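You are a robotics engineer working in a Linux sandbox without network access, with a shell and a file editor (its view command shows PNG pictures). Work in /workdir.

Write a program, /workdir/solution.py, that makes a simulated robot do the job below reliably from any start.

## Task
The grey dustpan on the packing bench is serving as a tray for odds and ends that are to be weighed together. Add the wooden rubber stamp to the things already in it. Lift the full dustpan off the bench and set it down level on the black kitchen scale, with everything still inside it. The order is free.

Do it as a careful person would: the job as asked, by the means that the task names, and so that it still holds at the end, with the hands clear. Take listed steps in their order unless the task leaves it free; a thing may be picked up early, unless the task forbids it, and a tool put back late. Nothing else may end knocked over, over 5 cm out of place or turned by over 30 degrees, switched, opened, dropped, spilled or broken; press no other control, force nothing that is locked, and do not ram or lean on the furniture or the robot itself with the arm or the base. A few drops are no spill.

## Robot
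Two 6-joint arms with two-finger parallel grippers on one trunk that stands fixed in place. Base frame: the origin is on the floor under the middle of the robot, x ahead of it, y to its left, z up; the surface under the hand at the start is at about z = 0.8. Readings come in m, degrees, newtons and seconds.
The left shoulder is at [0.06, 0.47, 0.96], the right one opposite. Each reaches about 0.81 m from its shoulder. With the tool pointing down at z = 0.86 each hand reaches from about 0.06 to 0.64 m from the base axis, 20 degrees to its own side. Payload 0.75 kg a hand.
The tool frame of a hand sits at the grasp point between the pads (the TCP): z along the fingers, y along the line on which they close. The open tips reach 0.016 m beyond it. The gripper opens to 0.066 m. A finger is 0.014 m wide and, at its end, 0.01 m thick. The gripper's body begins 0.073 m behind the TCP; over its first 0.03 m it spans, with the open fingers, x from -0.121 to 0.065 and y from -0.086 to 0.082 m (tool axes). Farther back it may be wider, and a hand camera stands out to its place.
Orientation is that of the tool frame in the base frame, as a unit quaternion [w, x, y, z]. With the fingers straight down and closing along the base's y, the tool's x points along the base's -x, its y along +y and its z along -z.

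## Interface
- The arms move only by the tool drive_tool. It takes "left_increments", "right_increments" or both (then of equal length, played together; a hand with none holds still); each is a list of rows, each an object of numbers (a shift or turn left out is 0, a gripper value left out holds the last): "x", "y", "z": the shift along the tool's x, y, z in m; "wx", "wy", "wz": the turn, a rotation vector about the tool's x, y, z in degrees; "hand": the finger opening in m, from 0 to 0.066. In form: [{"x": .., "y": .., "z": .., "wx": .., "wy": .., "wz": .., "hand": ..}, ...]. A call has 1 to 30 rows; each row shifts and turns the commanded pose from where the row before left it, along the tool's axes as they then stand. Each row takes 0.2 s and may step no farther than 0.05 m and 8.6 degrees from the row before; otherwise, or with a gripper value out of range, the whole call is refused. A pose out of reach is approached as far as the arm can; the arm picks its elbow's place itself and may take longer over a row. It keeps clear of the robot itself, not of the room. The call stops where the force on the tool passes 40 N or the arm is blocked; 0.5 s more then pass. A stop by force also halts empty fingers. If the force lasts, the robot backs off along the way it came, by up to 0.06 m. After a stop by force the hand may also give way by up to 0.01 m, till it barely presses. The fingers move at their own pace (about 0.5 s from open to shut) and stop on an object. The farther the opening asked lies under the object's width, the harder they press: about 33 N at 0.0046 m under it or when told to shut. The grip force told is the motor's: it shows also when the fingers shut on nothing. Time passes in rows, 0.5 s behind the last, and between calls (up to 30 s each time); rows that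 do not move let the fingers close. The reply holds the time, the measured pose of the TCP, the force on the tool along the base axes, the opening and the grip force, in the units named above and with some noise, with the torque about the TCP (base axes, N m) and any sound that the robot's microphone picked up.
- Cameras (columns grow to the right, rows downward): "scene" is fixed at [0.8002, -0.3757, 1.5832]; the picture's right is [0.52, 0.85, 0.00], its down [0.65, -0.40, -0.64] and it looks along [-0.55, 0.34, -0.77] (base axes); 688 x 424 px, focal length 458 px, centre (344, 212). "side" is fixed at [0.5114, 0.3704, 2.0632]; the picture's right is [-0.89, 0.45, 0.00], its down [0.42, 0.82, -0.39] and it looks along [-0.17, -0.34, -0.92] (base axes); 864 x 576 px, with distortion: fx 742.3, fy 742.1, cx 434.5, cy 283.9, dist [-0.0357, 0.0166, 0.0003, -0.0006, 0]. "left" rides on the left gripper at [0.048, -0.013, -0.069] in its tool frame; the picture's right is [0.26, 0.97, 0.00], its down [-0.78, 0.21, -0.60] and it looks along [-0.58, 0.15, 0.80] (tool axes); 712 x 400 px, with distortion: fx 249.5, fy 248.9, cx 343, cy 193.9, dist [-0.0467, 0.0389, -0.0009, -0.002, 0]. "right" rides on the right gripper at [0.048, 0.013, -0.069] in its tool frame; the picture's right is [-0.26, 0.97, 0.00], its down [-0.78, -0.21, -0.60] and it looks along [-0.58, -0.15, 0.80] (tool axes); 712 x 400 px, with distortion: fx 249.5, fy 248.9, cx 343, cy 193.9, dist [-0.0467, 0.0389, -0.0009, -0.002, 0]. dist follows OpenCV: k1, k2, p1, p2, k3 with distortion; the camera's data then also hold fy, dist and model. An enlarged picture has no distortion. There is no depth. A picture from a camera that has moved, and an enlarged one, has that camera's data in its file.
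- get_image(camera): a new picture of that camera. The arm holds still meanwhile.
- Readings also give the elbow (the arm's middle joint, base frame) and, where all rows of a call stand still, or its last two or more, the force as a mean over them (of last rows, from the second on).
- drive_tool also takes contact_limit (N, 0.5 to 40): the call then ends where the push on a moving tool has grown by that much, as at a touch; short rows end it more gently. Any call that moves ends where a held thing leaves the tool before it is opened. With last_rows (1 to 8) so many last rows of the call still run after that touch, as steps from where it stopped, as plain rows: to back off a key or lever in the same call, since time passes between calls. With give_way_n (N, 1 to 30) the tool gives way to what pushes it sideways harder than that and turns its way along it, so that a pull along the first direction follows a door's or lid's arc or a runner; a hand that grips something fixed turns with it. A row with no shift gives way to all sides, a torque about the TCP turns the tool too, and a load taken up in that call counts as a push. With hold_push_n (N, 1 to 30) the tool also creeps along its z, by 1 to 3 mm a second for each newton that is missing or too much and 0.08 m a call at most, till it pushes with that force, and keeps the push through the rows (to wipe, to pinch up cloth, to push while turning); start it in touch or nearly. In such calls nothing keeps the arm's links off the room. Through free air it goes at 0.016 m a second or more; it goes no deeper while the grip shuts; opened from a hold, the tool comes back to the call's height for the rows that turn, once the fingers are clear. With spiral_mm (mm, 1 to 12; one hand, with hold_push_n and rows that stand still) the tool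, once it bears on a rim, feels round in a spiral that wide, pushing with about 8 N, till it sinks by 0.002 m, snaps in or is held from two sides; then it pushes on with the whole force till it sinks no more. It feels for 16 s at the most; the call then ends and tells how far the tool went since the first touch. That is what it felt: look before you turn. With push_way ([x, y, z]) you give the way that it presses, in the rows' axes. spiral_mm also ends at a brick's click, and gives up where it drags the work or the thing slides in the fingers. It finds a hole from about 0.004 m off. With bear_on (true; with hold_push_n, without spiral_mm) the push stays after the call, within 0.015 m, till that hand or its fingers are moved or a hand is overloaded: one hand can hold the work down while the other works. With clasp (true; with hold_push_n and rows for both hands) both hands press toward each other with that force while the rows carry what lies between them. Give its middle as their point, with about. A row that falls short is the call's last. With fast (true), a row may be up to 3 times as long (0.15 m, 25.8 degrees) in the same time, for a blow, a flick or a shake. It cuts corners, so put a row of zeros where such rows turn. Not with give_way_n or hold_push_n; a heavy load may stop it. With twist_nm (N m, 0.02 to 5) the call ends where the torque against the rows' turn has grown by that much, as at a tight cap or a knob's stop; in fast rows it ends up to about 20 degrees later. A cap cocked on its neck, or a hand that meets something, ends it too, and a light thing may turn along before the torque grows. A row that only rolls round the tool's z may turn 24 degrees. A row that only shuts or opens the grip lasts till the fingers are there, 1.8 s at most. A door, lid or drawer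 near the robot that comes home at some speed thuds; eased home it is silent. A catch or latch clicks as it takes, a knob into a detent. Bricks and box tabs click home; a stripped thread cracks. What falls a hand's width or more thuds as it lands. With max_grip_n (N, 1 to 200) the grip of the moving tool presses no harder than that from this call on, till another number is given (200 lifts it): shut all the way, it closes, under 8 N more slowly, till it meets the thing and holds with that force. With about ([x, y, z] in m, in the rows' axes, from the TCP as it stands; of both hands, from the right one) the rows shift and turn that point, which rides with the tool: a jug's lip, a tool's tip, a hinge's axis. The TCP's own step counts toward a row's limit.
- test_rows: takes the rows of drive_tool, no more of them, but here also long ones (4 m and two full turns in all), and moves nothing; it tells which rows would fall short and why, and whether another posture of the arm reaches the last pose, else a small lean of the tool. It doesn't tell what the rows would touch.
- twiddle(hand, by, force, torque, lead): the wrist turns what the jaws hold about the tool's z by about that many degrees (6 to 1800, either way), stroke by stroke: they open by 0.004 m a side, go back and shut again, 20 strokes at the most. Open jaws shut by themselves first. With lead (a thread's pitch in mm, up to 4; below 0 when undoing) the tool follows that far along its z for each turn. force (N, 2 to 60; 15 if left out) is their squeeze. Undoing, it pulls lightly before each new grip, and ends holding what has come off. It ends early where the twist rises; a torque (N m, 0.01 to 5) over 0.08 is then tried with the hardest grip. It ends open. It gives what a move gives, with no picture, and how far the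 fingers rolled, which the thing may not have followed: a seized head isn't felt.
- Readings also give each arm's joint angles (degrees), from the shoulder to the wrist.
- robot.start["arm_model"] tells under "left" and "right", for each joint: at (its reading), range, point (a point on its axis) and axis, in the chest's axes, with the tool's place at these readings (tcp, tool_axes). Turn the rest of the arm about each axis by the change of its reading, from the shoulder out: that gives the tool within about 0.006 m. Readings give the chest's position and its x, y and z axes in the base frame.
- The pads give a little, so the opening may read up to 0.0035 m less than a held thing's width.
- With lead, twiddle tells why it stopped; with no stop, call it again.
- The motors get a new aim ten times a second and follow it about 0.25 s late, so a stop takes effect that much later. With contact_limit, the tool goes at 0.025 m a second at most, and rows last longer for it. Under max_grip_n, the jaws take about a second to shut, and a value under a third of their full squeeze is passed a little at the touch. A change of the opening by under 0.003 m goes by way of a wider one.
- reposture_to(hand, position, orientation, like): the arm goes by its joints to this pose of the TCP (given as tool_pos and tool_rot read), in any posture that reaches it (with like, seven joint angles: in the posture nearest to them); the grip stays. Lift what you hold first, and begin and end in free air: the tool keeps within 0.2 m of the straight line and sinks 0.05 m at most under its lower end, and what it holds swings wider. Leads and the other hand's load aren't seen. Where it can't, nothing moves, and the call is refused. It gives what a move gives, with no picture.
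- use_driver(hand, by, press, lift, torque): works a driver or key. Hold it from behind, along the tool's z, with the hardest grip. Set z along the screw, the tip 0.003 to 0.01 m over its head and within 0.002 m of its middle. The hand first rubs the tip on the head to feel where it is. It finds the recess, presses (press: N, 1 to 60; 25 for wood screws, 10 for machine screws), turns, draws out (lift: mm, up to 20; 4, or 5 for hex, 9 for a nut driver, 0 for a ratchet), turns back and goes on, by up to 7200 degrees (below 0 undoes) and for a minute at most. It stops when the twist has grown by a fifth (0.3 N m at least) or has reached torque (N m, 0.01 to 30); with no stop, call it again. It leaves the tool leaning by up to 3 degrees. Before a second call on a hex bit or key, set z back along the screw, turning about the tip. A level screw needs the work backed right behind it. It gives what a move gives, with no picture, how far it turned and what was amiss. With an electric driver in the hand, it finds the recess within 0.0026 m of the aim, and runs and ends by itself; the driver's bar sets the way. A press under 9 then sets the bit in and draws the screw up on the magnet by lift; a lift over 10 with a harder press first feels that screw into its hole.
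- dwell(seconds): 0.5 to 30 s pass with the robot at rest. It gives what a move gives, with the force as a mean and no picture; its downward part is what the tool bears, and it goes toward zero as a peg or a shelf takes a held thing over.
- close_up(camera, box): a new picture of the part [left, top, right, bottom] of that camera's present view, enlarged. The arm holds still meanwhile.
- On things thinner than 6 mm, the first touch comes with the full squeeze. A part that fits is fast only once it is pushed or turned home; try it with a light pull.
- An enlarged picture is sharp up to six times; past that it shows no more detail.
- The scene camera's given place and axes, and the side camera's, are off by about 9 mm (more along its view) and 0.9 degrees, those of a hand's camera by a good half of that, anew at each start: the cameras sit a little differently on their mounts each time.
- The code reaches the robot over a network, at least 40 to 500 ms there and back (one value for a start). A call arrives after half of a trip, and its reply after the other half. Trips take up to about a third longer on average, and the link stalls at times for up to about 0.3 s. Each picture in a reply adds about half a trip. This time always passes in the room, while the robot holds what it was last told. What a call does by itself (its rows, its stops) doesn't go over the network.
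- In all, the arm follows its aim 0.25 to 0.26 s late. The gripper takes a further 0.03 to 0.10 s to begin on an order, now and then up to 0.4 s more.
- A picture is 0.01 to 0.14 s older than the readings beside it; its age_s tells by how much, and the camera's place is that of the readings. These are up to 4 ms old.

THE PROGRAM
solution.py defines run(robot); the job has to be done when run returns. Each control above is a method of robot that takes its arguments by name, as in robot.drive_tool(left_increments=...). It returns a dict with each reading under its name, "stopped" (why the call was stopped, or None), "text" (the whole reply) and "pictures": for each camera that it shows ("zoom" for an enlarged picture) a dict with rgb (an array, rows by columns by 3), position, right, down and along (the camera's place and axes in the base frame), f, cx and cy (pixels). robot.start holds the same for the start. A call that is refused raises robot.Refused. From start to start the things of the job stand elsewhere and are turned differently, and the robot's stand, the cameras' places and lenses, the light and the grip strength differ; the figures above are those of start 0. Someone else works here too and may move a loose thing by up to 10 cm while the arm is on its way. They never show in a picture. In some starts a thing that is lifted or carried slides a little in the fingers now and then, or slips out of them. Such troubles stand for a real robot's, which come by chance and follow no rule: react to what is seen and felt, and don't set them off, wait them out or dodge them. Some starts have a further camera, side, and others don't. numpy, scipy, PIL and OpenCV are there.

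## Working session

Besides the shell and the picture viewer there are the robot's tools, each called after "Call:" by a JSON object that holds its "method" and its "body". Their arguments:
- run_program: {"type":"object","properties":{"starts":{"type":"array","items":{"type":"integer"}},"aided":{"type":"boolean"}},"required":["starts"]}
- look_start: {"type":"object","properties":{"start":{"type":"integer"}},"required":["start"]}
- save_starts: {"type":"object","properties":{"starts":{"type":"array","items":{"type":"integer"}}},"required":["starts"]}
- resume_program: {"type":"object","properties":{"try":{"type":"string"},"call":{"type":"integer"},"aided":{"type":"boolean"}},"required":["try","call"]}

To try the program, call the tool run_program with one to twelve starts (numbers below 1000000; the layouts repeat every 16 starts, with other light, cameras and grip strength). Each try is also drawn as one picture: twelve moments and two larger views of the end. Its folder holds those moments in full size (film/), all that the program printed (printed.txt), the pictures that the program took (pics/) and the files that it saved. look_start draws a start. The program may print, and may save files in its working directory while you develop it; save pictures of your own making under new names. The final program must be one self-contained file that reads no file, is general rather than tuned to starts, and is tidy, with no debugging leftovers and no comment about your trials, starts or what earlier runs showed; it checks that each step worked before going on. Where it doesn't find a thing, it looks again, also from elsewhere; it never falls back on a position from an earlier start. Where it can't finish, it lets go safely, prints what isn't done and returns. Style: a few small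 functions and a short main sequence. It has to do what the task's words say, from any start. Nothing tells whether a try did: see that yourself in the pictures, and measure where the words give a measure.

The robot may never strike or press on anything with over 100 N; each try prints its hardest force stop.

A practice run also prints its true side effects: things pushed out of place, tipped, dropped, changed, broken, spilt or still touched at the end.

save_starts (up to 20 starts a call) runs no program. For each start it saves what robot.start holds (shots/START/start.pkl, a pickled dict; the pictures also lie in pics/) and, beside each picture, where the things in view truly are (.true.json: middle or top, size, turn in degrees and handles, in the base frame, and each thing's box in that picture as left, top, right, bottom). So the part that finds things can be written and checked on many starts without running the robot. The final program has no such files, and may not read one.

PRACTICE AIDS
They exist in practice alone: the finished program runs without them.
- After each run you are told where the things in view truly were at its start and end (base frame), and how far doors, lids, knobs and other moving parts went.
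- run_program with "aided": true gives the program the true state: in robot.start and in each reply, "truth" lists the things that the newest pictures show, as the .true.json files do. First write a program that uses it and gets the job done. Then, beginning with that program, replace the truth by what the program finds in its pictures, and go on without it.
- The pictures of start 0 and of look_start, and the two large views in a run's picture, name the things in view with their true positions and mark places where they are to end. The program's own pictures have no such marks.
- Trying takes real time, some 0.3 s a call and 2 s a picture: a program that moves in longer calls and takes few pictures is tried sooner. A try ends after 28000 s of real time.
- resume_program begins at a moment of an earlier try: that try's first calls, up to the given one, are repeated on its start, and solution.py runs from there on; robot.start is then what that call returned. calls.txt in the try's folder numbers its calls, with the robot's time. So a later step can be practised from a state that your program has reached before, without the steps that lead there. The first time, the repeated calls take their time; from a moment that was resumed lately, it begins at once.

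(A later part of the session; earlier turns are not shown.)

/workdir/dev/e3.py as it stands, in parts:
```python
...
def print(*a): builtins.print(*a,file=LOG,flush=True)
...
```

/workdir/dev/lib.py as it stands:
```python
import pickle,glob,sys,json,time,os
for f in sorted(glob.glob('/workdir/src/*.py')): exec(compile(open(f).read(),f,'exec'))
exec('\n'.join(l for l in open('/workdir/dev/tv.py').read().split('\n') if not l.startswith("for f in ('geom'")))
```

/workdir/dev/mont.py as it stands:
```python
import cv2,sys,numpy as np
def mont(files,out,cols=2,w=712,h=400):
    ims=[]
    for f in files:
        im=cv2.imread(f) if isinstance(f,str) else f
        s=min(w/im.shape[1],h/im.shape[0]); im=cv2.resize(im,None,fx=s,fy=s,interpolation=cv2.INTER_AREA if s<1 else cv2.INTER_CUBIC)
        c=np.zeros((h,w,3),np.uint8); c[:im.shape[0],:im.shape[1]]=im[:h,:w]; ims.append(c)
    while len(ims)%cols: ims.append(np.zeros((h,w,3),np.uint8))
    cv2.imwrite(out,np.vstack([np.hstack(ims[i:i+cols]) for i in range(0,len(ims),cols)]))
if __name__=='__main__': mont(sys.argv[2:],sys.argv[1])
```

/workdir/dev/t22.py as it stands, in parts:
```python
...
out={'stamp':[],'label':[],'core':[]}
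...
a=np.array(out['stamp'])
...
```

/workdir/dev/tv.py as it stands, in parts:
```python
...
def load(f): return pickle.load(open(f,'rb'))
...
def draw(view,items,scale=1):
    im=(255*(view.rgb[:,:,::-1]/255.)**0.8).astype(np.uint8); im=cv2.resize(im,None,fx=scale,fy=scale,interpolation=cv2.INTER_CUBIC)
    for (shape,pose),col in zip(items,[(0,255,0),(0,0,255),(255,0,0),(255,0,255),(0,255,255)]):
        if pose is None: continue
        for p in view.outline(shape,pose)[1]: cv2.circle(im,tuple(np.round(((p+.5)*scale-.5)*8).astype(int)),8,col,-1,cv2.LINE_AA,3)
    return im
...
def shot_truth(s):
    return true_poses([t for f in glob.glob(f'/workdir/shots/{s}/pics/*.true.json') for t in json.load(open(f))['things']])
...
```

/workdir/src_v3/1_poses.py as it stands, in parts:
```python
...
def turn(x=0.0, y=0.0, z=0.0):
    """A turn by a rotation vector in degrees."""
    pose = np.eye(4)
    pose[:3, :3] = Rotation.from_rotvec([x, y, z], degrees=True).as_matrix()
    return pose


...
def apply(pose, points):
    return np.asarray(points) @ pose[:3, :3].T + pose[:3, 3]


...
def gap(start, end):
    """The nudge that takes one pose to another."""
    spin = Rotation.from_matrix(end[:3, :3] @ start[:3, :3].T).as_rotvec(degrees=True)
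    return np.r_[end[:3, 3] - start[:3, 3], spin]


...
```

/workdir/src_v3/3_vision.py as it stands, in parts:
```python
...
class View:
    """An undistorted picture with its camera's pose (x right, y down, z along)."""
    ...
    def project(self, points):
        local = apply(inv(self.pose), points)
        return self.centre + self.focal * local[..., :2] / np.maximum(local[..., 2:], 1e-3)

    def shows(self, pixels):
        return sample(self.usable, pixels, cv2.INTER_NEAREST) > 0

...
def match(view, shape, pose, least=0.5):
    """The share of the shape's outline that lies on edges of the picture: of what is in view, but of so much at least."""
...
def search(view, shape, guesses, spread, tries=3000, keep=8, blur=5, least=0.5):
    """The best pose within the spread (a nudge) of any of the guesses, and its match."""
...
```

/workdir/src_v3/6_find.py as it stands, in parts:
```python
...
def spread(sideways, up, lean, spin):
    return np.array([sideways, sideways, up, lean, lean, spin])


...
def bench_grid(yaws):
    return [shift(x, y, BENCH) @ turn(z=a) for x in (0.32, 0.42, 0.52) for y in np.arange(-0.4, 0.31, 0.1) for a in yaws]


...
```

Call:
{"method": "run_program", "body": {"starts": [2000,2001,2002,2003,2004,2005,2006,2007,2008,2009,2010,2011]}}

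```text
start 2000: the program ran to its end; ended at 234 s after 157 calls; force stops 0; side effects: none; picture: runs/032_start2000/film.png
truly, at the start (base frame, m): rubber stamp middle [0.363, -0.114, 0.839], turned -146.0 degrees; dustpan top [0.4, 0.137, 0.805], turned 0.0 degrees; dustpan middle [0.362, 0.137, 0.832], turned 0.0 degrees; kitchen scale pan top [0.375, -0.282, 0.824], turned 0.0 degrees; kitchen scale middle [0.375, -0.3, 0.812], turned 0.0 degrees; empty tape core middle [0.4, 0.198, 0.828], turned -90.0 degrees; marker pen middle [0.425, 0.087, 0.813], turned -90.0 degrees; this way up label middle [0.548, -0.153, 0.801], turned -90.0 degrees; kitchen scale tare button middle [0.453, -0.406, 0.825], slid to -0.0 (shut 0.0, open 0.002); packing slip middle [0.56, -0.312, 0.8]; fragile label middle [0.548, -0.047, 0.801], turned -90.0 degrees; label backing sheet middle [0.585, -0.1, 0.8], turned -90.0 degrees; checked label middle [0.621, -0.153, 0.801], turned -90.0 degrees; heavy label middle [0.621, -0.047, 0.801], turned -90.0 degrees; sponge middle [0.57, 0.34, 0.816]; packing slip middle [0.56, -0.475, 0.8]
truly, at the end (base frame, m): rubber stamp middle [0.363, -0.284, 0.867], turned -90.0 degrees; dustpan top [0.373, -0.258, 0.829], turned 1.0 degrees; dustpan middle [0.335, -0.258, 0.856], turned 1.0 degrees; kitchen scale pan top [0.375, -0.282, 0.824], turned 0.0 degrees; marker pen middle [0.397, -0.307, 0.837], turned -89.0 degrees; kitchen scale tare button middle [0.453, -0.406, 0.825], slid to -0.0 (shut 0.0, open 0.002); kitchen scale middle [0.375, -0.3, 0.812], turned 0.0 degrees; empty tape core middle [0.367, -0.197, 0.852], turned -90.0 degrees
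truly, parts that move: kitchen scale tare button slides from 0 (shut) to 2 (open) mm: -0 at the start, -0 to -0 on the way, -0 at the end; top desk pedestal drawer slides from 0 (shut) to 455 (open) mm: 0 at the start, 0 to 0 on the way, 0 at the end
Looking again, since the dustpan slipped out of the fingers.
Done: the dustpan is on the scale, with the stamp and its other things in it.

start 2001: the program ran to its end; ended at 198 s after 128 calls; force stops 0; side effects: none; picture: runs/032_start2001/film.png
truly, at the start (base frame, m): rubber stamp middle [0.459, -0.114, 0.839], turned 12.0 degrees; dustpan top [0.4, 0.137, 0.805], turned 0.0 degrees; dustpan middle [0.362, 0.137, 0.832], turned 0.0 degrees; kitchen scale pan top [0.375, -0.282, 0.824], turned 0.0 degrees; empty tape core middle [0.4, 0.198, 0.828], turned -90.0 degrees; kitchen scale middle [0.375, -0.3, 0.812], turned 0.0 degrees; marker pen middle [0.425, 0.087, 0.813], turned -90.0 degrees; this way up label middle [0.548, -0.153, 0.801], turned -90.0 degrees; kitchen scale tare button middle [0.453, -0.406, 0.825], slid to -0.0 (shut 0.0, open 0.002); packing slip middle [0.56, -0.312, 0.8]; fragile label middle [0.548, -0.047, 0.801], turned -90.0 degrees; label backing sheet middle [0.585, -0.1, 0.8], turned -90.0 degrees; checked label middle [0.621, -0.153, 0.801], turned -90.0 degrees; heavy label middle [0.621, -0.047, 0.801], turned -90.0 degrees; sponge middle [0.57, 0.34, 0.816]; packing slip middle [0.56, -0.475, 0.8]
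truly, at the end (base frame, m): rubber stamp middle [0.357, -0.287, 0.867], turned 88.0 degrees; dustpan top [0.378, -0.255, 0.829], turned -2.0 degrees; dustpan middle [0.34, -0.254, 0.856], turned -2.0 degrees; kitchen scale pan top [0.375, -0.282, 0.824], turned 0.0 degrees; marker pen middle [0.402, -0.305, 0.837], turned -91.0 degrees; kitchen scale tare button middle [0.453, -0.406, 0.825], slid to -0.0 (shut 0.0, open 0.002); kitchen scale middle [0.375, -0.3, 0.812], turned 0.0 degrees; empty tape core middle [0.38, -0.195, 0.852], turned -91.0 degrees
truly, parts that move: kitchen scale tare button slides from 0 (shut) to 2 (open) mm: -0 at the start, -0 to -0 on the way, -0 at the end
Done: the dustpan is on the scale, with the stamp and its other things in it.

start 2002: the program ran to its end; ended at 240 s after 131 calls; force stops 0; side effects: none; picture: runs/032_start2002/film.png
truly, at the start (base frame, m): rubber stamp middle [0.421, -0.145, 0.839], turned -156.0 degrees; dustpan top [0.45, 0.087, 0.805], turned 0.0 degrees; dustpan middle [0.412, 0.087, 0.832], turned 0.0 degrees; kitchen scale pan top [0.425, -0.332, 0.824], turned 0.0 degrees; empty tape core middle [0.45, 0.147, 0.828], turned -90.0 degrees; marker pen middle [0.475, 0.037, 0.813], turned -90.0 degrees; kitchen scale middle [0.425, -0.35, 0.812], turned 0.0 degrees; fragile label middle [0.598, -0.097, 0.801], turned -90.0 degrees; sponge middle [0.62, 0.29, 0.816]; this way up label middle [0.598, -0.203, 0.801], turned -90.0 degrees; label backing sheet middle [0.635, -0.15, 0.8], turned -90.0 degrees; heavy label middle [0.671, -0.097, 0.801], turned -90.0 degrees; kitchen scale tare button middle [0.503, -0.456, 0.825], slid to -0.0 (shut 0.0, open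 0.002); spare tape roll middle [0.755, 0.06, 0.824], turned -90.0 degrees
truly, at the end (base frame, m): rubber stamp middle [0.407, -0.347, 0.867], turned -97.0 degrees; dustpan top [0.426, -0.311, 0.829], turned 0.0 degrees; dustpan middle [0.388, -0.311, 0.856], turned 0.0 degrees; kitchen scale pan top [0.425, -0.332, 0.824], turned 0.0 degrees; marker pen middle [0.45, -0.362, 0.837], turned -90.0 degrees; kitchen scale middle [0.425, -0.35, 0.812], turned 0.0 degrees; empty tape core middle [0.424, -0.25, 0.852], turned -90.0 degrees; kitchen scale tare button middle [0.503, -0.456, 0.825], slid to -0.0 (shut 0.0, open 0.002)
truly, parts that move: kitchen scale tare button slides from 0 (shut) to 2 (open) mm: -0 at the start, -0 to -0 on the way, -0 at the end
Done: the dustpan is on the scale, with the stamp and its other things in it.

start 2003: the program ran to its end; ended at 190 s after 135 calls; force stops 0; side effects: none; picture: runs/032_start2003/film.png
truly, at the start (base frame, m): rubber stamp middle [0.468, -0.102, 0.839], turned 81.0 degrees; dustpan top [0.45, 0.137, 0.805], turned 0.0 degrees; dustpan middle [0.412, 0.137, 0.832], turned 0.0 degrees; kitchen scale pan top [0.425, -0.282, 0.824], turned 0.0 degrees; empty tape core middle [0.45, 0.197, 0.828], turned -90.0 degrees; marker pen middle [0.475, 0.087, 0.813], turned -90.0 degrees; kitchen scale middle [0.425, -0.3, 0.812], turned 0.0 degrees; kitchen scale tare button middle [0.503, -0.406, 0.825], slid to -0.0 (shut 0.0, open 0.002); fragile label middle [0.598, -0.047, 0.801], turned -90.0 degrees; this way up label middle [0.598, -0.153, 0.801], turned -90.0 degrees
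truly, at the end (base frame, m): rubber stamp middle [0.411, -0.295, 0.867], turned 95.0 degrees; dustpan top [0.421, -0.264, 0.829], turned 0.0 degrees; dustpan middle [0.383, -0.264, 0.856], turned 0.0 degrees; kitchen scale pan top [0.425, -0.282, 0.824], turned 0.0 degrees; marker pen middle [0.447, -0.314, 0.837], turned -90.0 degrees; kitchen scale middle [0.425, -0.3, 0.812], turned 0.0 degrees; kitchen scale tare button middle [0.503, -0.406, 0.825], slid to -0.0 (shut 0.0, open 0.002); empty tape core middle [0.421, -0.204, 0.852], turned -90.0 degrees
truly, parts that move: kitchen scale tare button slides from 0 (shut) to 2 (open) mm: -0 at the start, -0 to -0 on the way, -0 at the end; top desk pedestal drawer slides from 0 (shut) to 455 (open) mm: 0 at the start, 0 to 0 on the way, 0 at the end
Done: the dustpan is on the scale, with the stamp and its other things in it.

start 2004: the program ran to its end; ended at 308 s after 167 calls; force stops 0; side effects: none; picture: runs/032_start2004/film.png
truly, at the start (base frame, m): rubber stamp middle [0.442, 0.011, 0.839], turned -22.0 degrees; dustpan top [0.45, 0.187, 0.805], turned 0.0 degrees; dustpan middle [0.412, 0.187, 0.832], turned 0.0 degrees; kitchen scale pan top [0.425, -0.232, 0.824], turned 0.0 degrees; kitchen scale middle [0.425, -0.25, 0.812], turned 0.0 degrees; empty tape core middle [0.45, 0.248, 0.828], turned -90.0 degrees; marker pen middle [0.475, 0.137, 0.813], turned -90.0 degrees; this way up label middle [0.598, -0.103, 0.801], turned -90.0 degrees; kitchen scale tare button middle [0.503, -0.356, 0.825], slid to -0.0 (shut 0.0, open 0.002); fragile label middle [0.598, 0.003, 0.801], turned -90.0 degrees; label backing sheet middle [0.635, -0.05, 0.8], turned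 -90.0 degrees; packing slip middle [0.61, -0.262, 0.8]; checked label middle [0.671, -0.103, 0.801], turned -90.0 degrees; heavy label middle [0.671, 0.003, 0.801], turned -90.0 degrees
truly, at the end (base frame, m): rubber stamp middle [0.393, -0.238, 0.866], turned -98.0 degrees; dustpan top [0.419, -0.212, 0.829], turned 1.0 degrees; dustpan middle [0.381, -0.213, 0.856], turned 1.0 degrees; kitchen scale pan top [0.425, -0.232, 0.824], turned 0.0 degrees; marker pen middle [0.435, -0.261, 0.836], turned -89.0 degrees; kitchen scale tare button middle [0.503, -0.356, 0.825], slid to -0.0 (shut 0.0, open 0.002); kitchen scale middle [0.425, -0.25, 0.812], turned 0.0 degrees
truly, parts that move: kitchen scale tare button slides from 0 (shut) to 2 (open) mm: -0 at the start, -0 to -0 on the way, -0 at the end; top desk pedestal drawer slides from 0 (shut) to 455 (open) mm: 0 at the start, 0 to 0 on the way, 0 at the end
Looking again, since the dustpan slid in the fingers.
Done: the dustpan is on the scale, with the stamp and its other things in it.

start 2005: the program ran to its end; ended at 203 s after 131 calls; force stops 0; side effects: none; picture: runs/032_start2005/film.png
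truly, at the start (base frame, m): rubber stamp middle [0.454, 0.021, 0.839], turned -11.0 degrees; dustpan top [0.45, 0.187, 0.805], turned 0.0 degrees; dustpan middle [0.412, 0.187, 0.832], turned 0.0 degrees; kitchen scale pan top [0.425, -0.232, 0.824], turned 0.0 degrees; kitchen scale middle [0.425, -0.25, 0.812], turned 0.0 degrees; empty tape core middle [0.45, 0.248, 0.828], turned -90.0 degrees; marker pen middle [0.475, 0.137, 0.813], turned -90.0 degrees; this way up label middle [0.598, -0.103, 0.801], turned -90.0 degrees; kitchen scale tare button middle [0.503, -0.356, 0.825], slid to -0.0 (shut 0.0, open 0.002); fragile label middle [0.598, 0.003, 0.801], turned -90.0 degrees; label backing sheet middle [0.635, -0.05, 0.8], turned -90.0 degrees; packing slip middle [0.61, -0.262, 0.8]; checked label middle [0.671, -0.103, 0.801], turned -90.0 degrees; heavy label middle [0.671, 0.003, 0.801], turned -90.0 degrees
truly, at the end (base frame, m): rubber stamp middle [0.393, -0.229, 0.866], turned -89.0 degrees; dustpan top [0.425, -0.207, 0.829], turned -1.0 degrees; dustpan middle [0.387, -0.206, 0.856], turned -1.0 degrees; kitchen scale pan top [0.425, -0.232, 0.824], turned 0.0 degrees; marker pen middle [0.449, -0.257, 0.837], turned -91.0 degrees; kitchen scale tare button middle [0.503, -0.356, 0.825], slid to -0.0 (shut 0.0, open 0.002); kitchen scale middle [0.425, -0.25, 0.812], turned 0.0 degrees
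truly, parts that move: kitchen scale tare button slides from 0 (shut) to 2 (open) mm: -0 at the start, -0 to -0 on the way, -0 at the end; top desk pedestal drawer slides from 0 (shut) to 455 (open) mm: 0 at the start, 0 to 0 on the way, 0 at the end
Done: the dustpan is on the scale, with the stamp and its other things in it.

start 2006: the program ran to its end; ended at 184 s after 127 calls; force stops 0; side effects: none; picture: runs/032_start2006/film.png
truly, at the start (base frame, m): rubber stamp middle [0.396, -0.109, 0.839], turned -75.0 degrees; dustpan top [0.4, 0.137, 0.805], turned 0.0 degrees; dustpan middle [0.362, 0.137, 0.832], turned 0.0 degrees; kitchen scale pan top [0.375, -0.282, 0.824], turned 0.0 degrees; marker pen middle [0.425, 0.087, 0.813], turned -90.0 degrees; empty tape core middle [0.4, 0.198, 0.828], turned -90.0 degrees; kitchen scale middle [0.375, -0.3, 0.812], turned 0.0 degrees; fragile label middle [0.548, -0.047, 0.801], turned -90.0 degrees; kitchen scale tare button middle [0.453, -0.406, 0.825], slid to -0.0 (shut 0.0, open 0.002); this way up label middle [0.548, -0.153, 0.801], turned -90.0 degrees; packing slip middle [0.56, -0.312, 0.8]; label backing sheet middle [0.585, -0.1, 0.8], turned -90.0 degrees; heavy label middle [0.621, -0.047, 0.801], turned -90.0 degrees; checked label middle [0.621, -0.153, 0.801], turned -90.0 degrees
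truly, at the end (base frame, m): rubber stamp middle [0.364, -0.297, 0.867], turned -94.0 degrees; dustpan top [0.375, -0.258, 0.829], turned 1.0 degrees; dustpan middle [0.337, -0.259, 0.856], turned 1.0 degrees; kitchen scale pan top [0.375, -0.282, 0.824], turned 0.0 degrees; marker pen middle [0.399, -0.307, 0.837], turned -89.0 degrees; kitchen scale tare button middle [0.453, -0.406, 0.825], slid to -0.0 (shut 0.0, open 0.002); kitchen scale middle [0.375, -0.3, 0.812], turned 0.0 degrees; empty tape core middle [0.373, -0.198, 0.852], turned -90.0 degrees
truly, parts that move: kitchen scale tare button slides from 0 (shut) to 2 (open) mm: -0 at the start, -0 to -0 on the way, -0 at the end; top desk pedestal drawer slides from 0 (shut) to 455 (open) mm: 0 at the start, 0 to 0 on the way, 0 at the end
Done: the dustpan is on the scale, with the stamp and its other things in it.

start 2007: the program ran to its end; ended at 207 s after 129 calls; force stops 0; side effects: none; picture: runs/032_start2007/film.png
truly, at the start (base frame, m): rubber stamp middle [0.437, -0.103, 0.839], turned 53.0 degrees; dustpan top [0.4, 0.137, 0.805], turned 0.0 degrees; dustpan middle [0.362, 0.137, 0.832], turned 0.0 degrees; kitchen scale pan top [0.375, -0.282, 0.824], turned 0.0 degrees; kitchen scale middle [0.375, -0.3, 0.812], turned 0.0 degrees; empty tape core middle [0.4, 0.197, 0.828], turned -90.0 degrees; marker pen middle [0.425, 0.087, 0.813], turned -90.0 degrees; kitchen scale tare button middle [0.453, -0.406, 0.825], slid to -0.0 (shut 0.0, open 0.002); this way up label middle [0.548, -0.153, 0.801], turned -90.0 degrees; packing slip middle [0.56, -0.312, 0.8]; fragile label middle [0.548, -0.047, 0.801], turned -90.0 degrees; label backing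 sheet middle [0.585, -0.1, 0.8], turned -90.0 degrees; checked label middle [0.621, -0.153, 0.801], turned -90.0 degrees; heavy label middle [0.621, -0.047, 0.801], turned -90.0 degrees; sponge middle [0.57, 0.34, 0.816]; packing slip middle [0.56, -0.475, 0.8]
truly, at the end (base frame, m): rubber stamp middle [0.365, -0.291, 0.867], turned 86.0 degrees; dustpan top [0.377, -0.257, 0.829], turned -1.0 degrees; dustpan middle [0.339, -0.256, 0.856], turned -1.0 degrees; kitchen scale pan top [0.375, -0.282, 0.824], turned 0.0 degrees; marker pen middle [0.393, -0.307, 0.836], turned -91.0 degrees; kitchen scale tare button middle [0.453, -0.406, 0.825], slid to -0.0 (shut 0.0, open 0.002); kitchen scale middle [0.375, -0.3, 0.812], turned 0.0 degrees; empty tape core middle [0.378, -0.196, 0.852], turned -90.0 degrees
truly, parts that move: kitchen scale tare button slides from 0 (shut) to 2 (open) mm: -0 at the start, -0 to -0 on the way, -0 at the end
Done: the dustpan is on the scale, with the stamp and its other things in it.

start 2008: the program ran to its end; ended at 202 s after 136 calls; force stops 0; side effects: none; picture: runs/032_start2008/film.png
truly, at the start (base frame, m): rubber stamp middle [0.476, -0.095, 0.839], turned -12.0 degrees; dustpan top [0.4, 0.137, 0.805], turned 0.0 degrees; dustpan middle [0.362, 0.137, 0.832], turned 0.0 degrees; kitchen scale pan top [0.375, -0.282, 0.824], turned 0.0 degrees; empty tape core middle [0.4, 0.198, 0.828], turned -90.0 degrees; marker pen middle [0.425, 0.087, 0.813], turned -90.0 degrees; kitchen scale middle [0.375, -0.3, 0.812], turned 0.0 degrees; this way up label middle [0.548, -0.153, 0.801], turned -90.0 degrees; fragile label middle [0.548, -0.047, 0.801], turned -90.0 degrees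; kitchen scale tare button middle [0.453, -0.406, 0.825], slid to -0.0 (shut 0.0, open 0.002); label backing sheet middle [0.585, -0.1, 0.8], turned -90.0 degrees
truly, at the end (base frame, m): rubber stamp middle [0.351, -0.276, 0.866], turned 95.0 degrees; dustpan top [0.376, -0.253, 0.829], turned 0.0 degrees; dustpan middle [0.338, -0.253, 0.856], turned 0.0 degrees; kitchen scale pan top [0.375, -0.282, 0.824], turned 0.0 degrees; marker pen middle [0.394, -0.301, 0.836], turned -89.0 degrees; kitchen scale tare button middle [0.453, -0.406, 0.825], slid to -0.0 (shut 0.0, open 0.002); kitchen scale middle [0.375, -0.3, 0.812], turned 0.0 degrees; empty tape core middle [0.375, -0.194, 0.852], turned -91.0 degrees
truly, parts that move: kitchen scale tare button slides from 0 (shut) to 2 (open) mm: -0 at the start, -0 to -0 on the way, -0 at the end; top desk pedestal drawer slides from 0 (shut) to 455 (open) mm: 0 at the start, 0 to 0 on the way, 0 at the end
Done: the dustpan is on the scale, with the stamp and its other things in it.

start 2009: the program ran to its end; ended at 262 s after 161 calls; force stops 0; side effects: none; picture: runs/032_start2009/film.png
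truly, at the start (base frame, m): rubber stamp middle [0.459, -0.071, 0.839], turned -13.0 degrees; dustpan top [0.45, 0.137, 0.805], turned 0.0 degrees; dustpan middle [0.412, 0.137, 0.832], turned 0.0 degrees; kitchen scale pan top [0.425, -0.282, 0.824], turned 0.0 degrees; kitchen scale middle [0.425, -0.3, 0.812], turned 0.0 degrees; empty tape core middle [0.45, 0.198, 0.828], turned -90.0 degrees; marker pen middle [0.475, 0.087, 0.813], turned -90.0 degrees; kitchen scale tare button middle [0.503, -0.406, 0.825], slid to -0.0 (shut 0.0, open 0.002); this way up label middle [0.598, -0.153, 0.801], turned -90.0 degrees; packing slip middle [0.61, -0.312, 0.8]; fragile label middle [0.598, -0.047, 0.801], turned -90.0 degrees; label backing sheet middle [0.635, -0.1, 0.8], turned -90.0 degrees; checked label middle [0.671, -0.153, 0.801], turned -90.0 degrees
truly, at the end (base frame, m): rubber stamp middle [0.415, -0.301, 0.867], turned -90.0 degrees; dustpan top [0.428, -0.257, 0.829], turned -1.0 degrees; dustpan middle [0.39, -0.257, 0.856], turned -1.0 degrees; kitchen scale pan top [0.425, -0.282, 0.824], turned 0.0 degrees; marker pen middle [0.444, -0.308, 0.836], turned -90.0 degrees; kitchen scale middle [0.425, -0.3, 0.812], turned 0.0 degrees; kitchen scale tare button middle [0.503, -0.406, 0.825], slid to -0.0 (shut 0.0, open 0.002); empty tape core middle [0.429, -0.197, 0.852], turned -90.0 degrees
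truly, parts that move: kitchen scale tare button slides from 0 (shut) to 2 (open) mm: -0 at the start, -0 to -0 on the way, -0 at the end
Looking again, since the dustpan slipped out of the fingers.
Done: the dustpan is on the scale, with the stamp and its other things in it.

start 2010: the program ran to its end; ended at 197 s after 106 calls; force stops 0; side effects: none; picture: runs/032_start2010/film.png
truly, at the start (base frame, m): rubber stamp middle [0.472, -0.15, 0.839], turned 140.0 degrees; dustpan top [0.4, 0.087, 0.805], turned 0.0 degrees; dustpan middle [0.362, 0.087, 0.832], turned 0.0 degrees; kitchen scale pan top [0.375, -0.332, 0.824], turned 0.0 degrees; empty tape core middle [0.4, 0.148, 0.828], turned -90.0 degrees; marker pen middle [0.425, 0.037, 0.813], turned -90.0 degrees; kitchen scale middle [0.375, -0.35, 0.812], turned 0.0 degrees; kitchen scale tare button middle [0.453, -0.456, 0.825], slid to -0.0 (shut 0.0, open 0.002); packing slip middle [0.56, -0.362, 0.8]; this way up label middle [0.548, -0.203, 0.801], turned -90.0 degrees; packing slip middle [0.56, -0.525, 0.8]; fragile label middle [0.548, -0.097, 0.801], turned -90.0 degrees; checked label middle [0.621, -0.203, 0.801], turned -90.0 degrees; label backing sheet middle [0.585, -0.15, 0.8], turned -90.0 degrees; sponge middle [0.57, 0.29, 0.816]; heavy label middle [0.621, -0.097, 0.801], turned -90.0 degrees
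truly, at the end (base frame, m): rubber stamp middle [0.383, -0.355, 0.867], turned -89.0 degrees; dustpan top [0.373, -0.38, 0.83], turned 179.0 degrees; dustpan middle [0.411, -0.381, 0.857], turned 179.0 degrees; kitchen scale pan top [0.375, -0.332, 0.824], turned 0.0 degrees; empty tape core middle [0.373, -0.441, 0.852], turned 90.0 degrees; marker pen middle [0.349, -0.331, 0.837], turned 90.0 degrees; kitchen scale middle [0.375, -0.35, 0.812], turned 0.0 degrees
truly, parts that move: kitchen scale tare button slides from 0 (shut) to 2 (open) mm: -0 at the start, -0 to -0 on the way, -0 at the end; top desk pedestal drawer slides from 0 (shut) to 455 (open) mm: 0 at the start, 0 to 0 on the way, 0 at the end
Done: the dustpan is on the scale, with the stamp and its other things in it.

start 2011: the program ran to its end; ended at 220 s after 129 calls; force stops 0; side effects: none; picture: runs/032_start2011/film.png
truly, at the start (base frame, m): rubber stamp middle [0.368, -0.072, 0.839], turned 9.0 degrees; dustpan top [0.4, 0.187, 0.805], turned 0.0 degrees; dustpan middle [0.362, 0.187, 0.832], turned 0.0 degrees; kitchen scale pan top [0.375, -0.232, 0.824], turned 0.0 degrees; empty tape core middle [0.4, 0.247, 0.828], turned -90.0 degrees; marker pen middle [0.425, 0.137, 0.813], turned -90.0 degrees; kitchen scale middle [0.375, -0.25, 0.812], turned 0.0 degrees; this way up label middle [0.548, -0.103, 0.801], turned -90.0 degrees; fragile label middle [0.548, 0.003, 0.801], turned -90.0 degrees; kitchen scale tare button middle [0.453, -0.356, 0.825], slid to -0.0 (shut 0.0, open 0.002); label backing sheet middle [0.585, -0.05, 0.8], turned -90.0 degrees; packing slip middle [0.56, -0.262, 0.8]; sponge middle [0.57, 0.39, 0.816];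 heavy label middle [0.621, 0.003, 0.801], turned -90.0 degrees; checked label middle [0.621, -0.103, 0.801], turned -90.0 degrees
truly, at the end (base frame, m): rubber stamp middle [0.352, -0.235, 0.867], turned 85.0 degrees; dustpan top [0.374, -0.206, 0.829], turned 0.0 degrees; dustpan middle [0.336, -0.206, 0.856], turned 0.0 degrees; kitchen scale pan top [0.375, -0.232, 0.824], turned 0.0 degrees; kitchen scale tare button middle [0.453, -0.356, 0.825], slid to -0.0 (shut 0.0, open 0.002); marker pen middle [0.399, -0.256, 0.837], turned -90.0 degrees; kitchen scale middle [0.375, -0.25, 0.812], turned 0.0 degrees
truly, parts that move: kitchen scale tare button slides from 0 (shut) to 2 (open) mm: -0 at the start, -0 to -0 on the way, -0 at the end; top desk pedestal drawer slides from 0 (shut) to 455 (open) mm: 0 at the start, 0 to 0 on the way, 0 at the end
Done: the dustpan is on the scale, with the stamp and its other things in it.
```

View /workdir/runs/032_start2010/film.png

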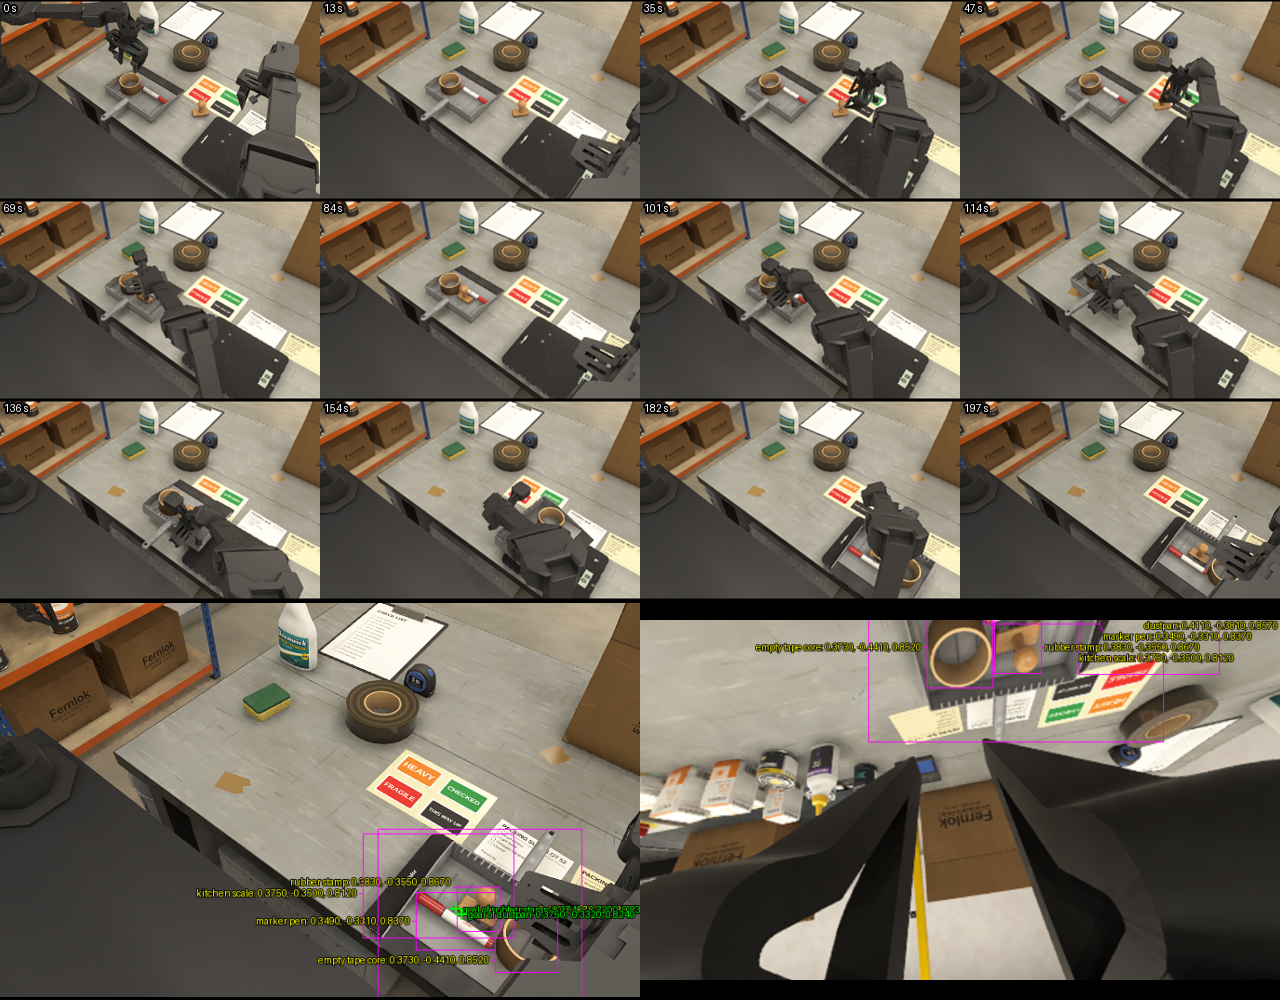

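```bash
cd /workdir; ls runs/032_start2010 runs/032_start2010/pics | head -80; cat runs/032_start2010/calls.txt | head -30
```

```text
runs/032_start2010:
calls.txt
film
film.png
pics
printed.txt
solution.py

runs/032_start2010/pics:
000_left.json
000_left.png
000_right.json
000_right.png
000_scene.json
000_scene.png
000_side.json
000_side.png
004_zoom.json
004_zoom.png
005_zoom.json
005_zoom.png
006_zoom.json
006_zoom.png
007_zoom.json
007_zoom.png
009_zoom.json
009_zoom.png
010_zoom.json
010_zoom.png
011_zoom.json
011_zoom.png
012_zoom.json
012_zoom.png
014_zoom.json
014_zoom.png
016_right.json
016_right.png
020_right.json
020_right.png
021_zoom.json
021_zoom.png
024_right.json
024_right.png
026_right.json
026_right.png
031_zoom.json
031_zoom.png
038_zoom.json
038_zoom.png
039_zoom.json
039_zoom.png
050_zoom.json
050_zoom.png
051_zoom.json
051_zoom.png
052_zoom.json
052_zoom.png
053_zoom.json
053_zoom.png
056_right.json
056_right.png
059_right.json
059_right.png
060_zoom.json
060_zoom.png
064_right.json
064_right.png
067_right.json
067_right.png
072_zoom.json
072_zoom.png
076_zoom.json
076_zoom.png
077_zoom.json
077_zoom.png
079_zoom.json
079_zoom.png
081_zoom.json
081_zoom.png
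083_zoom.json
1 2.5 s drive_tool
2 6.2 s drive_tool
3 6.5 s close_up
4 8.6 s close_up
5 9.6 s close_up
6 12.2 s close_up
7 13.2 s close_up
8 14.1 s close_up
9 14.7 s close_up
10 18.5 s close_up
11 19.7 s close_up
12 21.5 s drive_tool
13 21.8 s get_image
14 28.6 s drive_tool
15 29.9 s drive_tool
16 30.3 s get_image
17 32.0 s close_up
18 34.6 s drive_tool
19 34.9 s get_image
20 37.9 s drive_tool
21 38.2 s get_image
22 40.7 s drive_tool
23 42.1 s drive_tool
24 43.5 s drive_tool
25 43.9 s close_up
26 47.2 s drive_tool
27 48.4 s drive_tool
28 53.5 s drive_tool
29 54.7 s drive_tool
30 55.1 s close_up
```

```bash
cd /workdir; cat dev/tv.py | head -60; cat > dev/t50.py <<'E'
exec(open('/workdir/dev/lib.py').read())
d=sys.argv[1]
ims=[]
for n in sys.argv[2:]:
    im=cv2.imread(f'/workdir/runs/{d}/pics/{n}.png'); ims.append(cv2.resize(im,(640,int(640*im.shape[0]/im.shape[1]))))
h=max(i.shape[0] for i in ims); ims=[np.pad(i,((0,h-i.shape[0]),(0,0),(0,0))) for i in ims]
while len(ims)%2: ims.append(ims[0]*0)
cv2.imwrite('/workdir/pics/a.png',np.vstack([np.hstack(ims[i:i+2]) for i in range(0,len(ims),2)]))
E
python3 dev/t50.py 032_start2010 006_zoom 007_zoom 052_zoom 000_side; cat runs/032_start2010/pics/006_zoom.json
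```

```text
import pickle,glob,sys,json,time
for f in ('geom','vision','models'): exec(open(f'/workdir/dev/{f}.py').read())
sys.path.insert(0,'/workdir/dev')
from mont import mont
np.set_printoptions(precision=4,suppress=True,linewidth=200)
def load(f): return pickle.load(open(f,'rb'))
def tool(r,h):
    q=r[h+'_tool_rot']; T=shift(*r[h+'_tool_pos']); T[:3,:3]=Rotation.from_quat([*q[1:],q[0]]).as_matrix(); return T
def draw(view,items,scale=1):
    im=(255*(view.rgb[:,:,::-1]/255.)**0.8).astype(np.uint8); im=cv2.resize(im,None,fx=scale,fy=scale,interpolation=cv2.INTER_CUBIC)
    for (shape,pose),col in zip(items,[(0,255,0),(0,0,255),(255,0,0),(255,0,255),(0,255,255)]):
        if pose is None: continue
        for p in view.outline(shape,pose)[1]: cv2.circle(im,tuple(np.round(((p+.5)*scale-.5)*8).astype(int)),8,col,-1,cv2.LINE_AA,3)
    return im
def true_poses(things):
    out={}
    for t in things:
        if t['name']=='dustpan' and 'top' in t: out['pan']=shift(*t['top'][:2],t['top'][2]-0.005)@turn(z=t['yaw'])
        if t['name']=='kitchen scale': out['scale']=shift(*t['centre'][:2],0.8)@turn(z=t['yaw'])
        if t['name']=='rubber stamp': out['stamp']=shift(*t['handles'][0])@turn(z=t['yaw'])
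    return out
def shot_truth(s):
    return true_poses([t for f in glob.glob(f'/workdir/shots/{s}/pics/*.true.json') for t in json.load(open(f))['things']])
def mount(h):
    st=load('/workdir/shots/0/start.pkl'); return inv(tool(st,h))@View(st['pictures'][h]).pose
MOUNT={h:mount(h) for h in('left','right')}
def handview(f):
    r=load(f); h=list(r['pictures'])[0]; v=View(r['pictures'][h]); return v,v.pose@inv(MOUNT[h]),h
{"position": [-0.0987, -0.4205, 1.6154], "right": [0.6381, -0.7699, 0.0], "down": [-0.588, -0.4873, -0.6456], "along": [0.4971, 0.412, -0.7637], "f": 642.2, "cx": 295.9, "cy": 182.4, "age_s": 0.097}
```

View /workdir/pics/a.png

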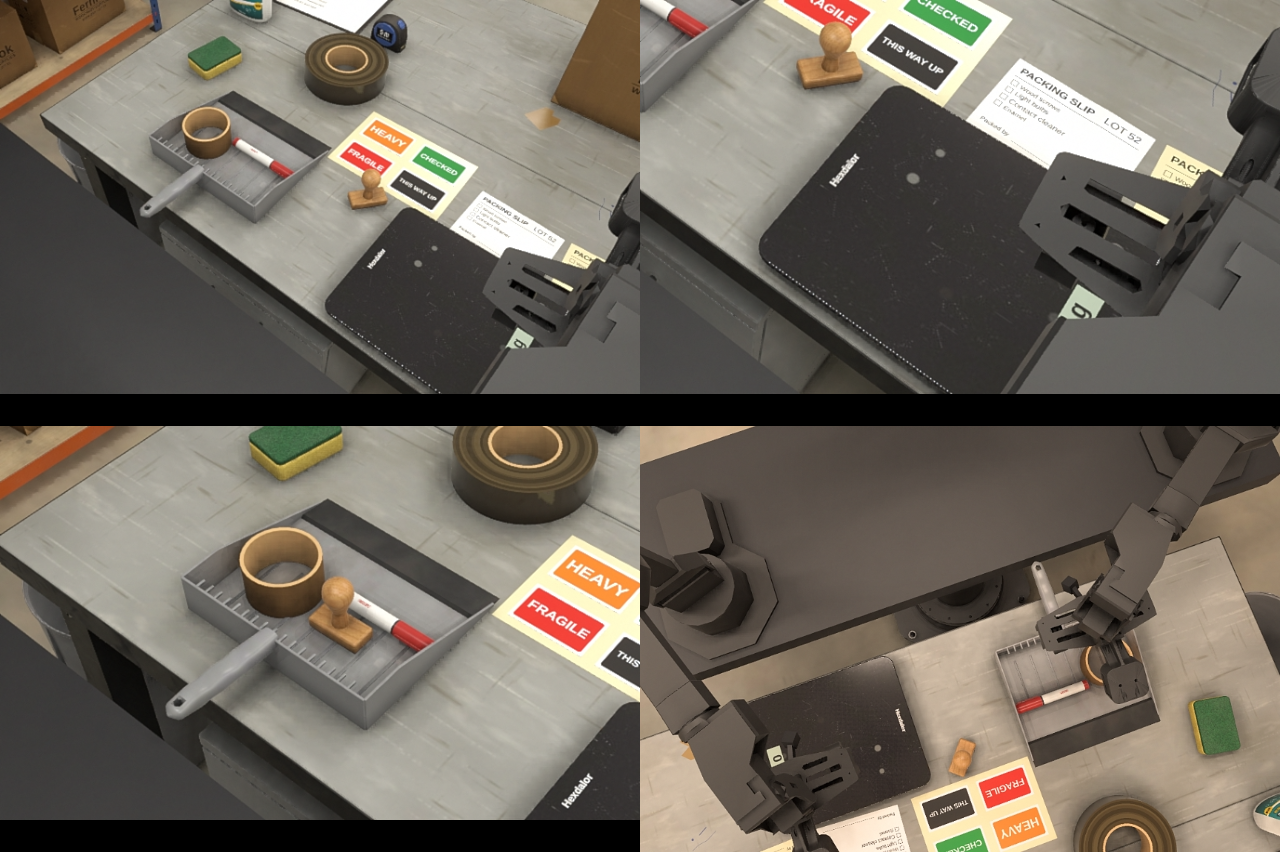

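```bash
cd /workdir; cat > dev/t51.py <<'E'
# controls match for the right and the wrong end, in all whole-bench views of the first survey
exec(open('/workdir/dev/lib.py').read())
from multiprocessing import Pool
import re
def picview(p):
    j=json.load(open(p[:-4]+'.json')); j['rgb']=cv2.imread(p)[:,:,::-1].copy(); return View(j)
def job(d):
    s=int(re.search(r'\d+$',d).group()); T=shot_truth(s%16)['scale']; out=[]
    ps=sorted(glob.glob(d+'/pics/*_zoom.png'))[:8]; seen=set()
    for p in ps:
        if int(os.path.basename(p)[:3])>16: break
        v=picview(p); key=(tuple(v.pose[:3,3].round(3)),round(v.focal[0]))
        px=v.project(apply(T,SCALE.corners)); pp=v.project(shot_truth(s%16)['pan'][:3,3][None])
        if key in seen or v.shows(px).mean()<0.5 or not v.shows(pp).all() or v.focal[0]>1500: continue
        if key[0] in {k[0] for k in seen}: continue
        seen.add(key)
        pose,q=search(v,SCALE,[T]*3,spread(0.03,0.012,0.8,3),tries=1000)
        if pose is None: continue
        other,q2=search(v,SCALE,[pose@turn(z=180)]*2,spread(0.012,0.008,0.5,2),tries=1000)
        out.append((p,pose,q,other,q2,match(v,CONTROLS,pose),match(v,CONTROLS,pose@turn(z=180)),match(v,CONTROLS,other),match(v,CONTROLS,other@turn(z=180))))
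    return out
if __name__=='__main__':
    ds=[d for d in sorted(glob.glob('/workdir/runs/0*_start*')) if int(os.path.basename(d)[:3])>=13]
    u={}
    for d in ds: u[re.search(r'\d+$',d).group()]=d
    R=sum(Pool(2).map(job,list(u.values())),[]); pickle.dump(R,open('/workdir/dev/ends.pkl','wb'))
    print(len(R))
    for r in sorted(R,key=lambda r:r[5]-r[7])[:30]: print(r[0][14:],'q %.2f %.2f | right fit: %.2f vs %.2f | wrong fit: %.2f vs %.2f'%(r[2],r[4],*r[5:]))
    A=np.array([r[5:] for r in R]); print(np.percentile(A,[0,2,5,25,50,75,95,98,100],axis=0).T)
E
time python3 dev/t51.py
```

```text
46
030_start329/pics/004_zoom.png q 0.65 0.66 | right fit: 0.25 vs 0.29 | wrong fit: 0.30 vs 0.25
030_start327/pics/004_zoom.png q 0.67 0.64 | right fit: 0.33 vs 0.21 | wrong fit: 0.21 vs 0.33
027_start1011/pics/004_zoom.png q 0.60 0.57 | right fit: 0.31 vs 0.19 | wrong fit: 0.18 vs 0.31
032_start2010/pics/004_zoom.png q 0.63 0.54 | right fit: 0.50 vs 0.12 | wrong fit: 0.13 vs 0.49
025_start1008/pics/004_zoom.png q 0.82 0.72 | right fit: 0.85 vs 0.35 | wrong fit: 0.39 vs 0.83
027_start10/pics/004_zoom.png q 0.71 0.61 | right fit: 0.72 vs 0.27 | wrong fit: 0.26 vs 0.72
029_start320/pics/004_zoom.png q 0.80 0.71 | right fit: 0.84 vs 0.33 | wrong fit: 0.36 vs 0.82
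032_start2005/pics/004_zoom.png q 0.78 0.68 | right fit: 0.75 vs 0.26 | wrong fit: 0.26 vs 0.69
028_start307/pics/004_zoom.png q 0.85 0.75 | right fit: 0.86 vs 0.33 | wrong fit: 0.36 vs 0.86
032_start2000/pics/004_zoom.png q 0.81 0.70 | right fit: 0.81 vs 0.29 | wrong fit: 0.30 vs 0.79
028_start25/pics/004_zoom.png q 0.84 0.73 | right fit: 0.86 vs 0.32 | wrong fit: 0.33 vs 0.85
030_start321/pics/004_zoom.png q 0.83 0.72 | right fit: 0.86 vs 0.29 | wrong fit: 0.32 vs 0.86
027_start200/pics/004_zoom.png q 0.83 0.71 | right fit: 0.85 vs 0.31 | wrong fit: 0.31 vs 0.83
028_start302/pics/004_zoom.png q 0.86 0.74 | right fit: 0.85 vs 0.31 | wrong fit: 0.31 vs 0.85
025_start1002/pics/004_zoom.png q 0.82 0.71 | right fit: 0.85 vs 0.26 | wrong fit: 0.29 vs 0.82
032_start2002/pics/004_zoom.png q 0.83 0.72 | right fit: 0.85 vs 0.30 | wrong fit: 0.29 vs 0.84
027_start143/pics/004_zoom.png q 0.87 0.75 | right fit: 0.87 vs 0.32 | wrong fit: 0.32 vs 0.87
032_start2004/pics/004_zoom.png q 0.82 0.71 | right fit: 0.81 vs 0.24 | wrong fit: 0.25 vs 0.78
032_start2003/pics/004_zoom.png q 0.86 0.74 | right fit: 0.88 vs 0.32 | wrong fit: 0.32 vs 0.88
030_start324/pics/004_zoom.png q 0.83 0.72 | right fit: 0.77 vs 0.20 | wrong fit: 0.21 vs 0.72
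032_start2001/pics/004_zoom.png q 0.74 0.63 | right fit: 0.78 vs 0.21 | wrong fit: 0.21 vs 0.78
025_start1009/pics/004_zoom.png q 0.81 0.69 | right fit: 0.84 vs 0.26 | wrong fit: 0.26 vs 0.85
027_start1000/pics/004_zoom.png q 0.79 0.67 | right fit: 0.84 vs 0.26 | wrong fit: 0.27 vs 0.65
028_start112/pics/004_zoom.png q 0.84 0.70 | right fit: 0.86 vs 0.26 | wrong fit: 0.26 vs 0.85
032_start2006/pics/004_zoom.png q 0.80 0.67 | right fit: 0.86 vs 0.25 | wrong fit: 0.25 vs 0.86
028_start303/pics/004_zoom.png q 0.84 0.71 | right fit: 0.90 vs 0.27 | wrong fit: 0.28 vs 0.90
028_start208/pics/004_zoom.png q 0.82 0.72 | right fit: 0.83 vs 0.18 | wrong fit: 0.20 vs 0.69
029_start320/pics/012_zoom.png q 0.82 0.68 | right fit: 0.86 vs 0.23 | wrong fit: 0.23 vs 0.86
032_start2011/pics/004_zoom.png q 0.82 0.69 | right fit: 0.87 vs 0.22 | wrong fit: 0.22 vs 0.86
027_start1011/pics/009_zoom.png q 0.76 0.62 | right fit: 0.86 vs 0.21 | wrong fit: 0.21 vs 0.86
[[0.2498 0.3083 0.3725 0.833  0.855  0.8658 0.8996 0.9033 0.9059]
 [0.1186 0.1295 0.1389 0.1818 0.2187 0.2836 0.3276 0.3351 0.3517]
 [0.0859 0.1178 0.1262 0.1837 0.2223 0.2917 0.349  0.3623 0.3936]
 [0.25   0.3021 0.3684 0.7836 0.8432 0.862  0.9001 0.9047 0.9068]]
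real	0m19.647s
user	0m30.150s
sys	0m4.021s
```

```bash
cd /workdir; cat > dev/t52.py <<'E'
exec(open('/workdir/dev/lib.py').read())
def picview(p):
    j=json.load(open(p[:-4]+'.json')); j['rgb']=cv2.imread(p)[:,:,::-1].copy(); return View(j)
def f(p): return '(%.0f %.0f %.0f | %.1f %.1f %.1f)' % (*(p[:3, 3] * 1e3), *gap(np.eye(4), p)[3:])
d='/workdir/runs/032_start2010/pics/'
for p in sorted(glob.glob(d+'0[01]*_zoom.json')): j=json.load(open(p)); print(p[-13:],j['position'],j['f'])
view=picview(d+'006_zoom.png'); lean=1
pose, quality = search(view, SCALE, bench_grid(range(0, 180, 30)), spread(0.05, 0.01 * lean, 0.6 * lean, 15), tries=1000); print(f(pose),quality); p0=pose
pose, quality = search(view, SCALE, [pose, pose @ turn(z=180)] * 2, spread(0.012, 0.008 * lean, 0.5 * lean, 2), tries=1000); print(f(pose),quality)
print(match(view, CONTROLS, pose) ,match(view, CONTROLS, pose @ turn(z=180)))
cv2.imwrite('/workdir/pics/a.png',draw(view,[(SCALE,pose),(SCALE,p0)],2))
E
python3 dev/t52.py
```

```text
004_zoom.json [-0.0987, -0.4205, 1.6154] 642.2
005_zoom.json [-0.0987, -0.4205, 1.6154] 1116.3
006_zoom.json [-0.0987, -0.4205, 1.6154] 642.2
007_zoom.json [-0.0987, -0.4205, 1.6154] 1061.7
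009_zoom.json [-0.0987, -0.4205, 1.6154] 1116.3
010_zoom.json [-0.0987, -0.4205, 1.6154] 1116.3
011_zoom.json [-0.0987, -0.4205, 1.6154] 642.2
012_zoom.json [-0.0987, -0.4205, 1.6154] 1731.0
014_zoom.json [-0.0987, -0.4205, 1.6154] 1116.3
(377 -349 802 | 0.2 0.1 0.1) 0.6298057403755035
(377 -349 803 | 0.3 0.2 0.2) 0.6281512796073878
0.4933974408383394 0.11158071577419368
```

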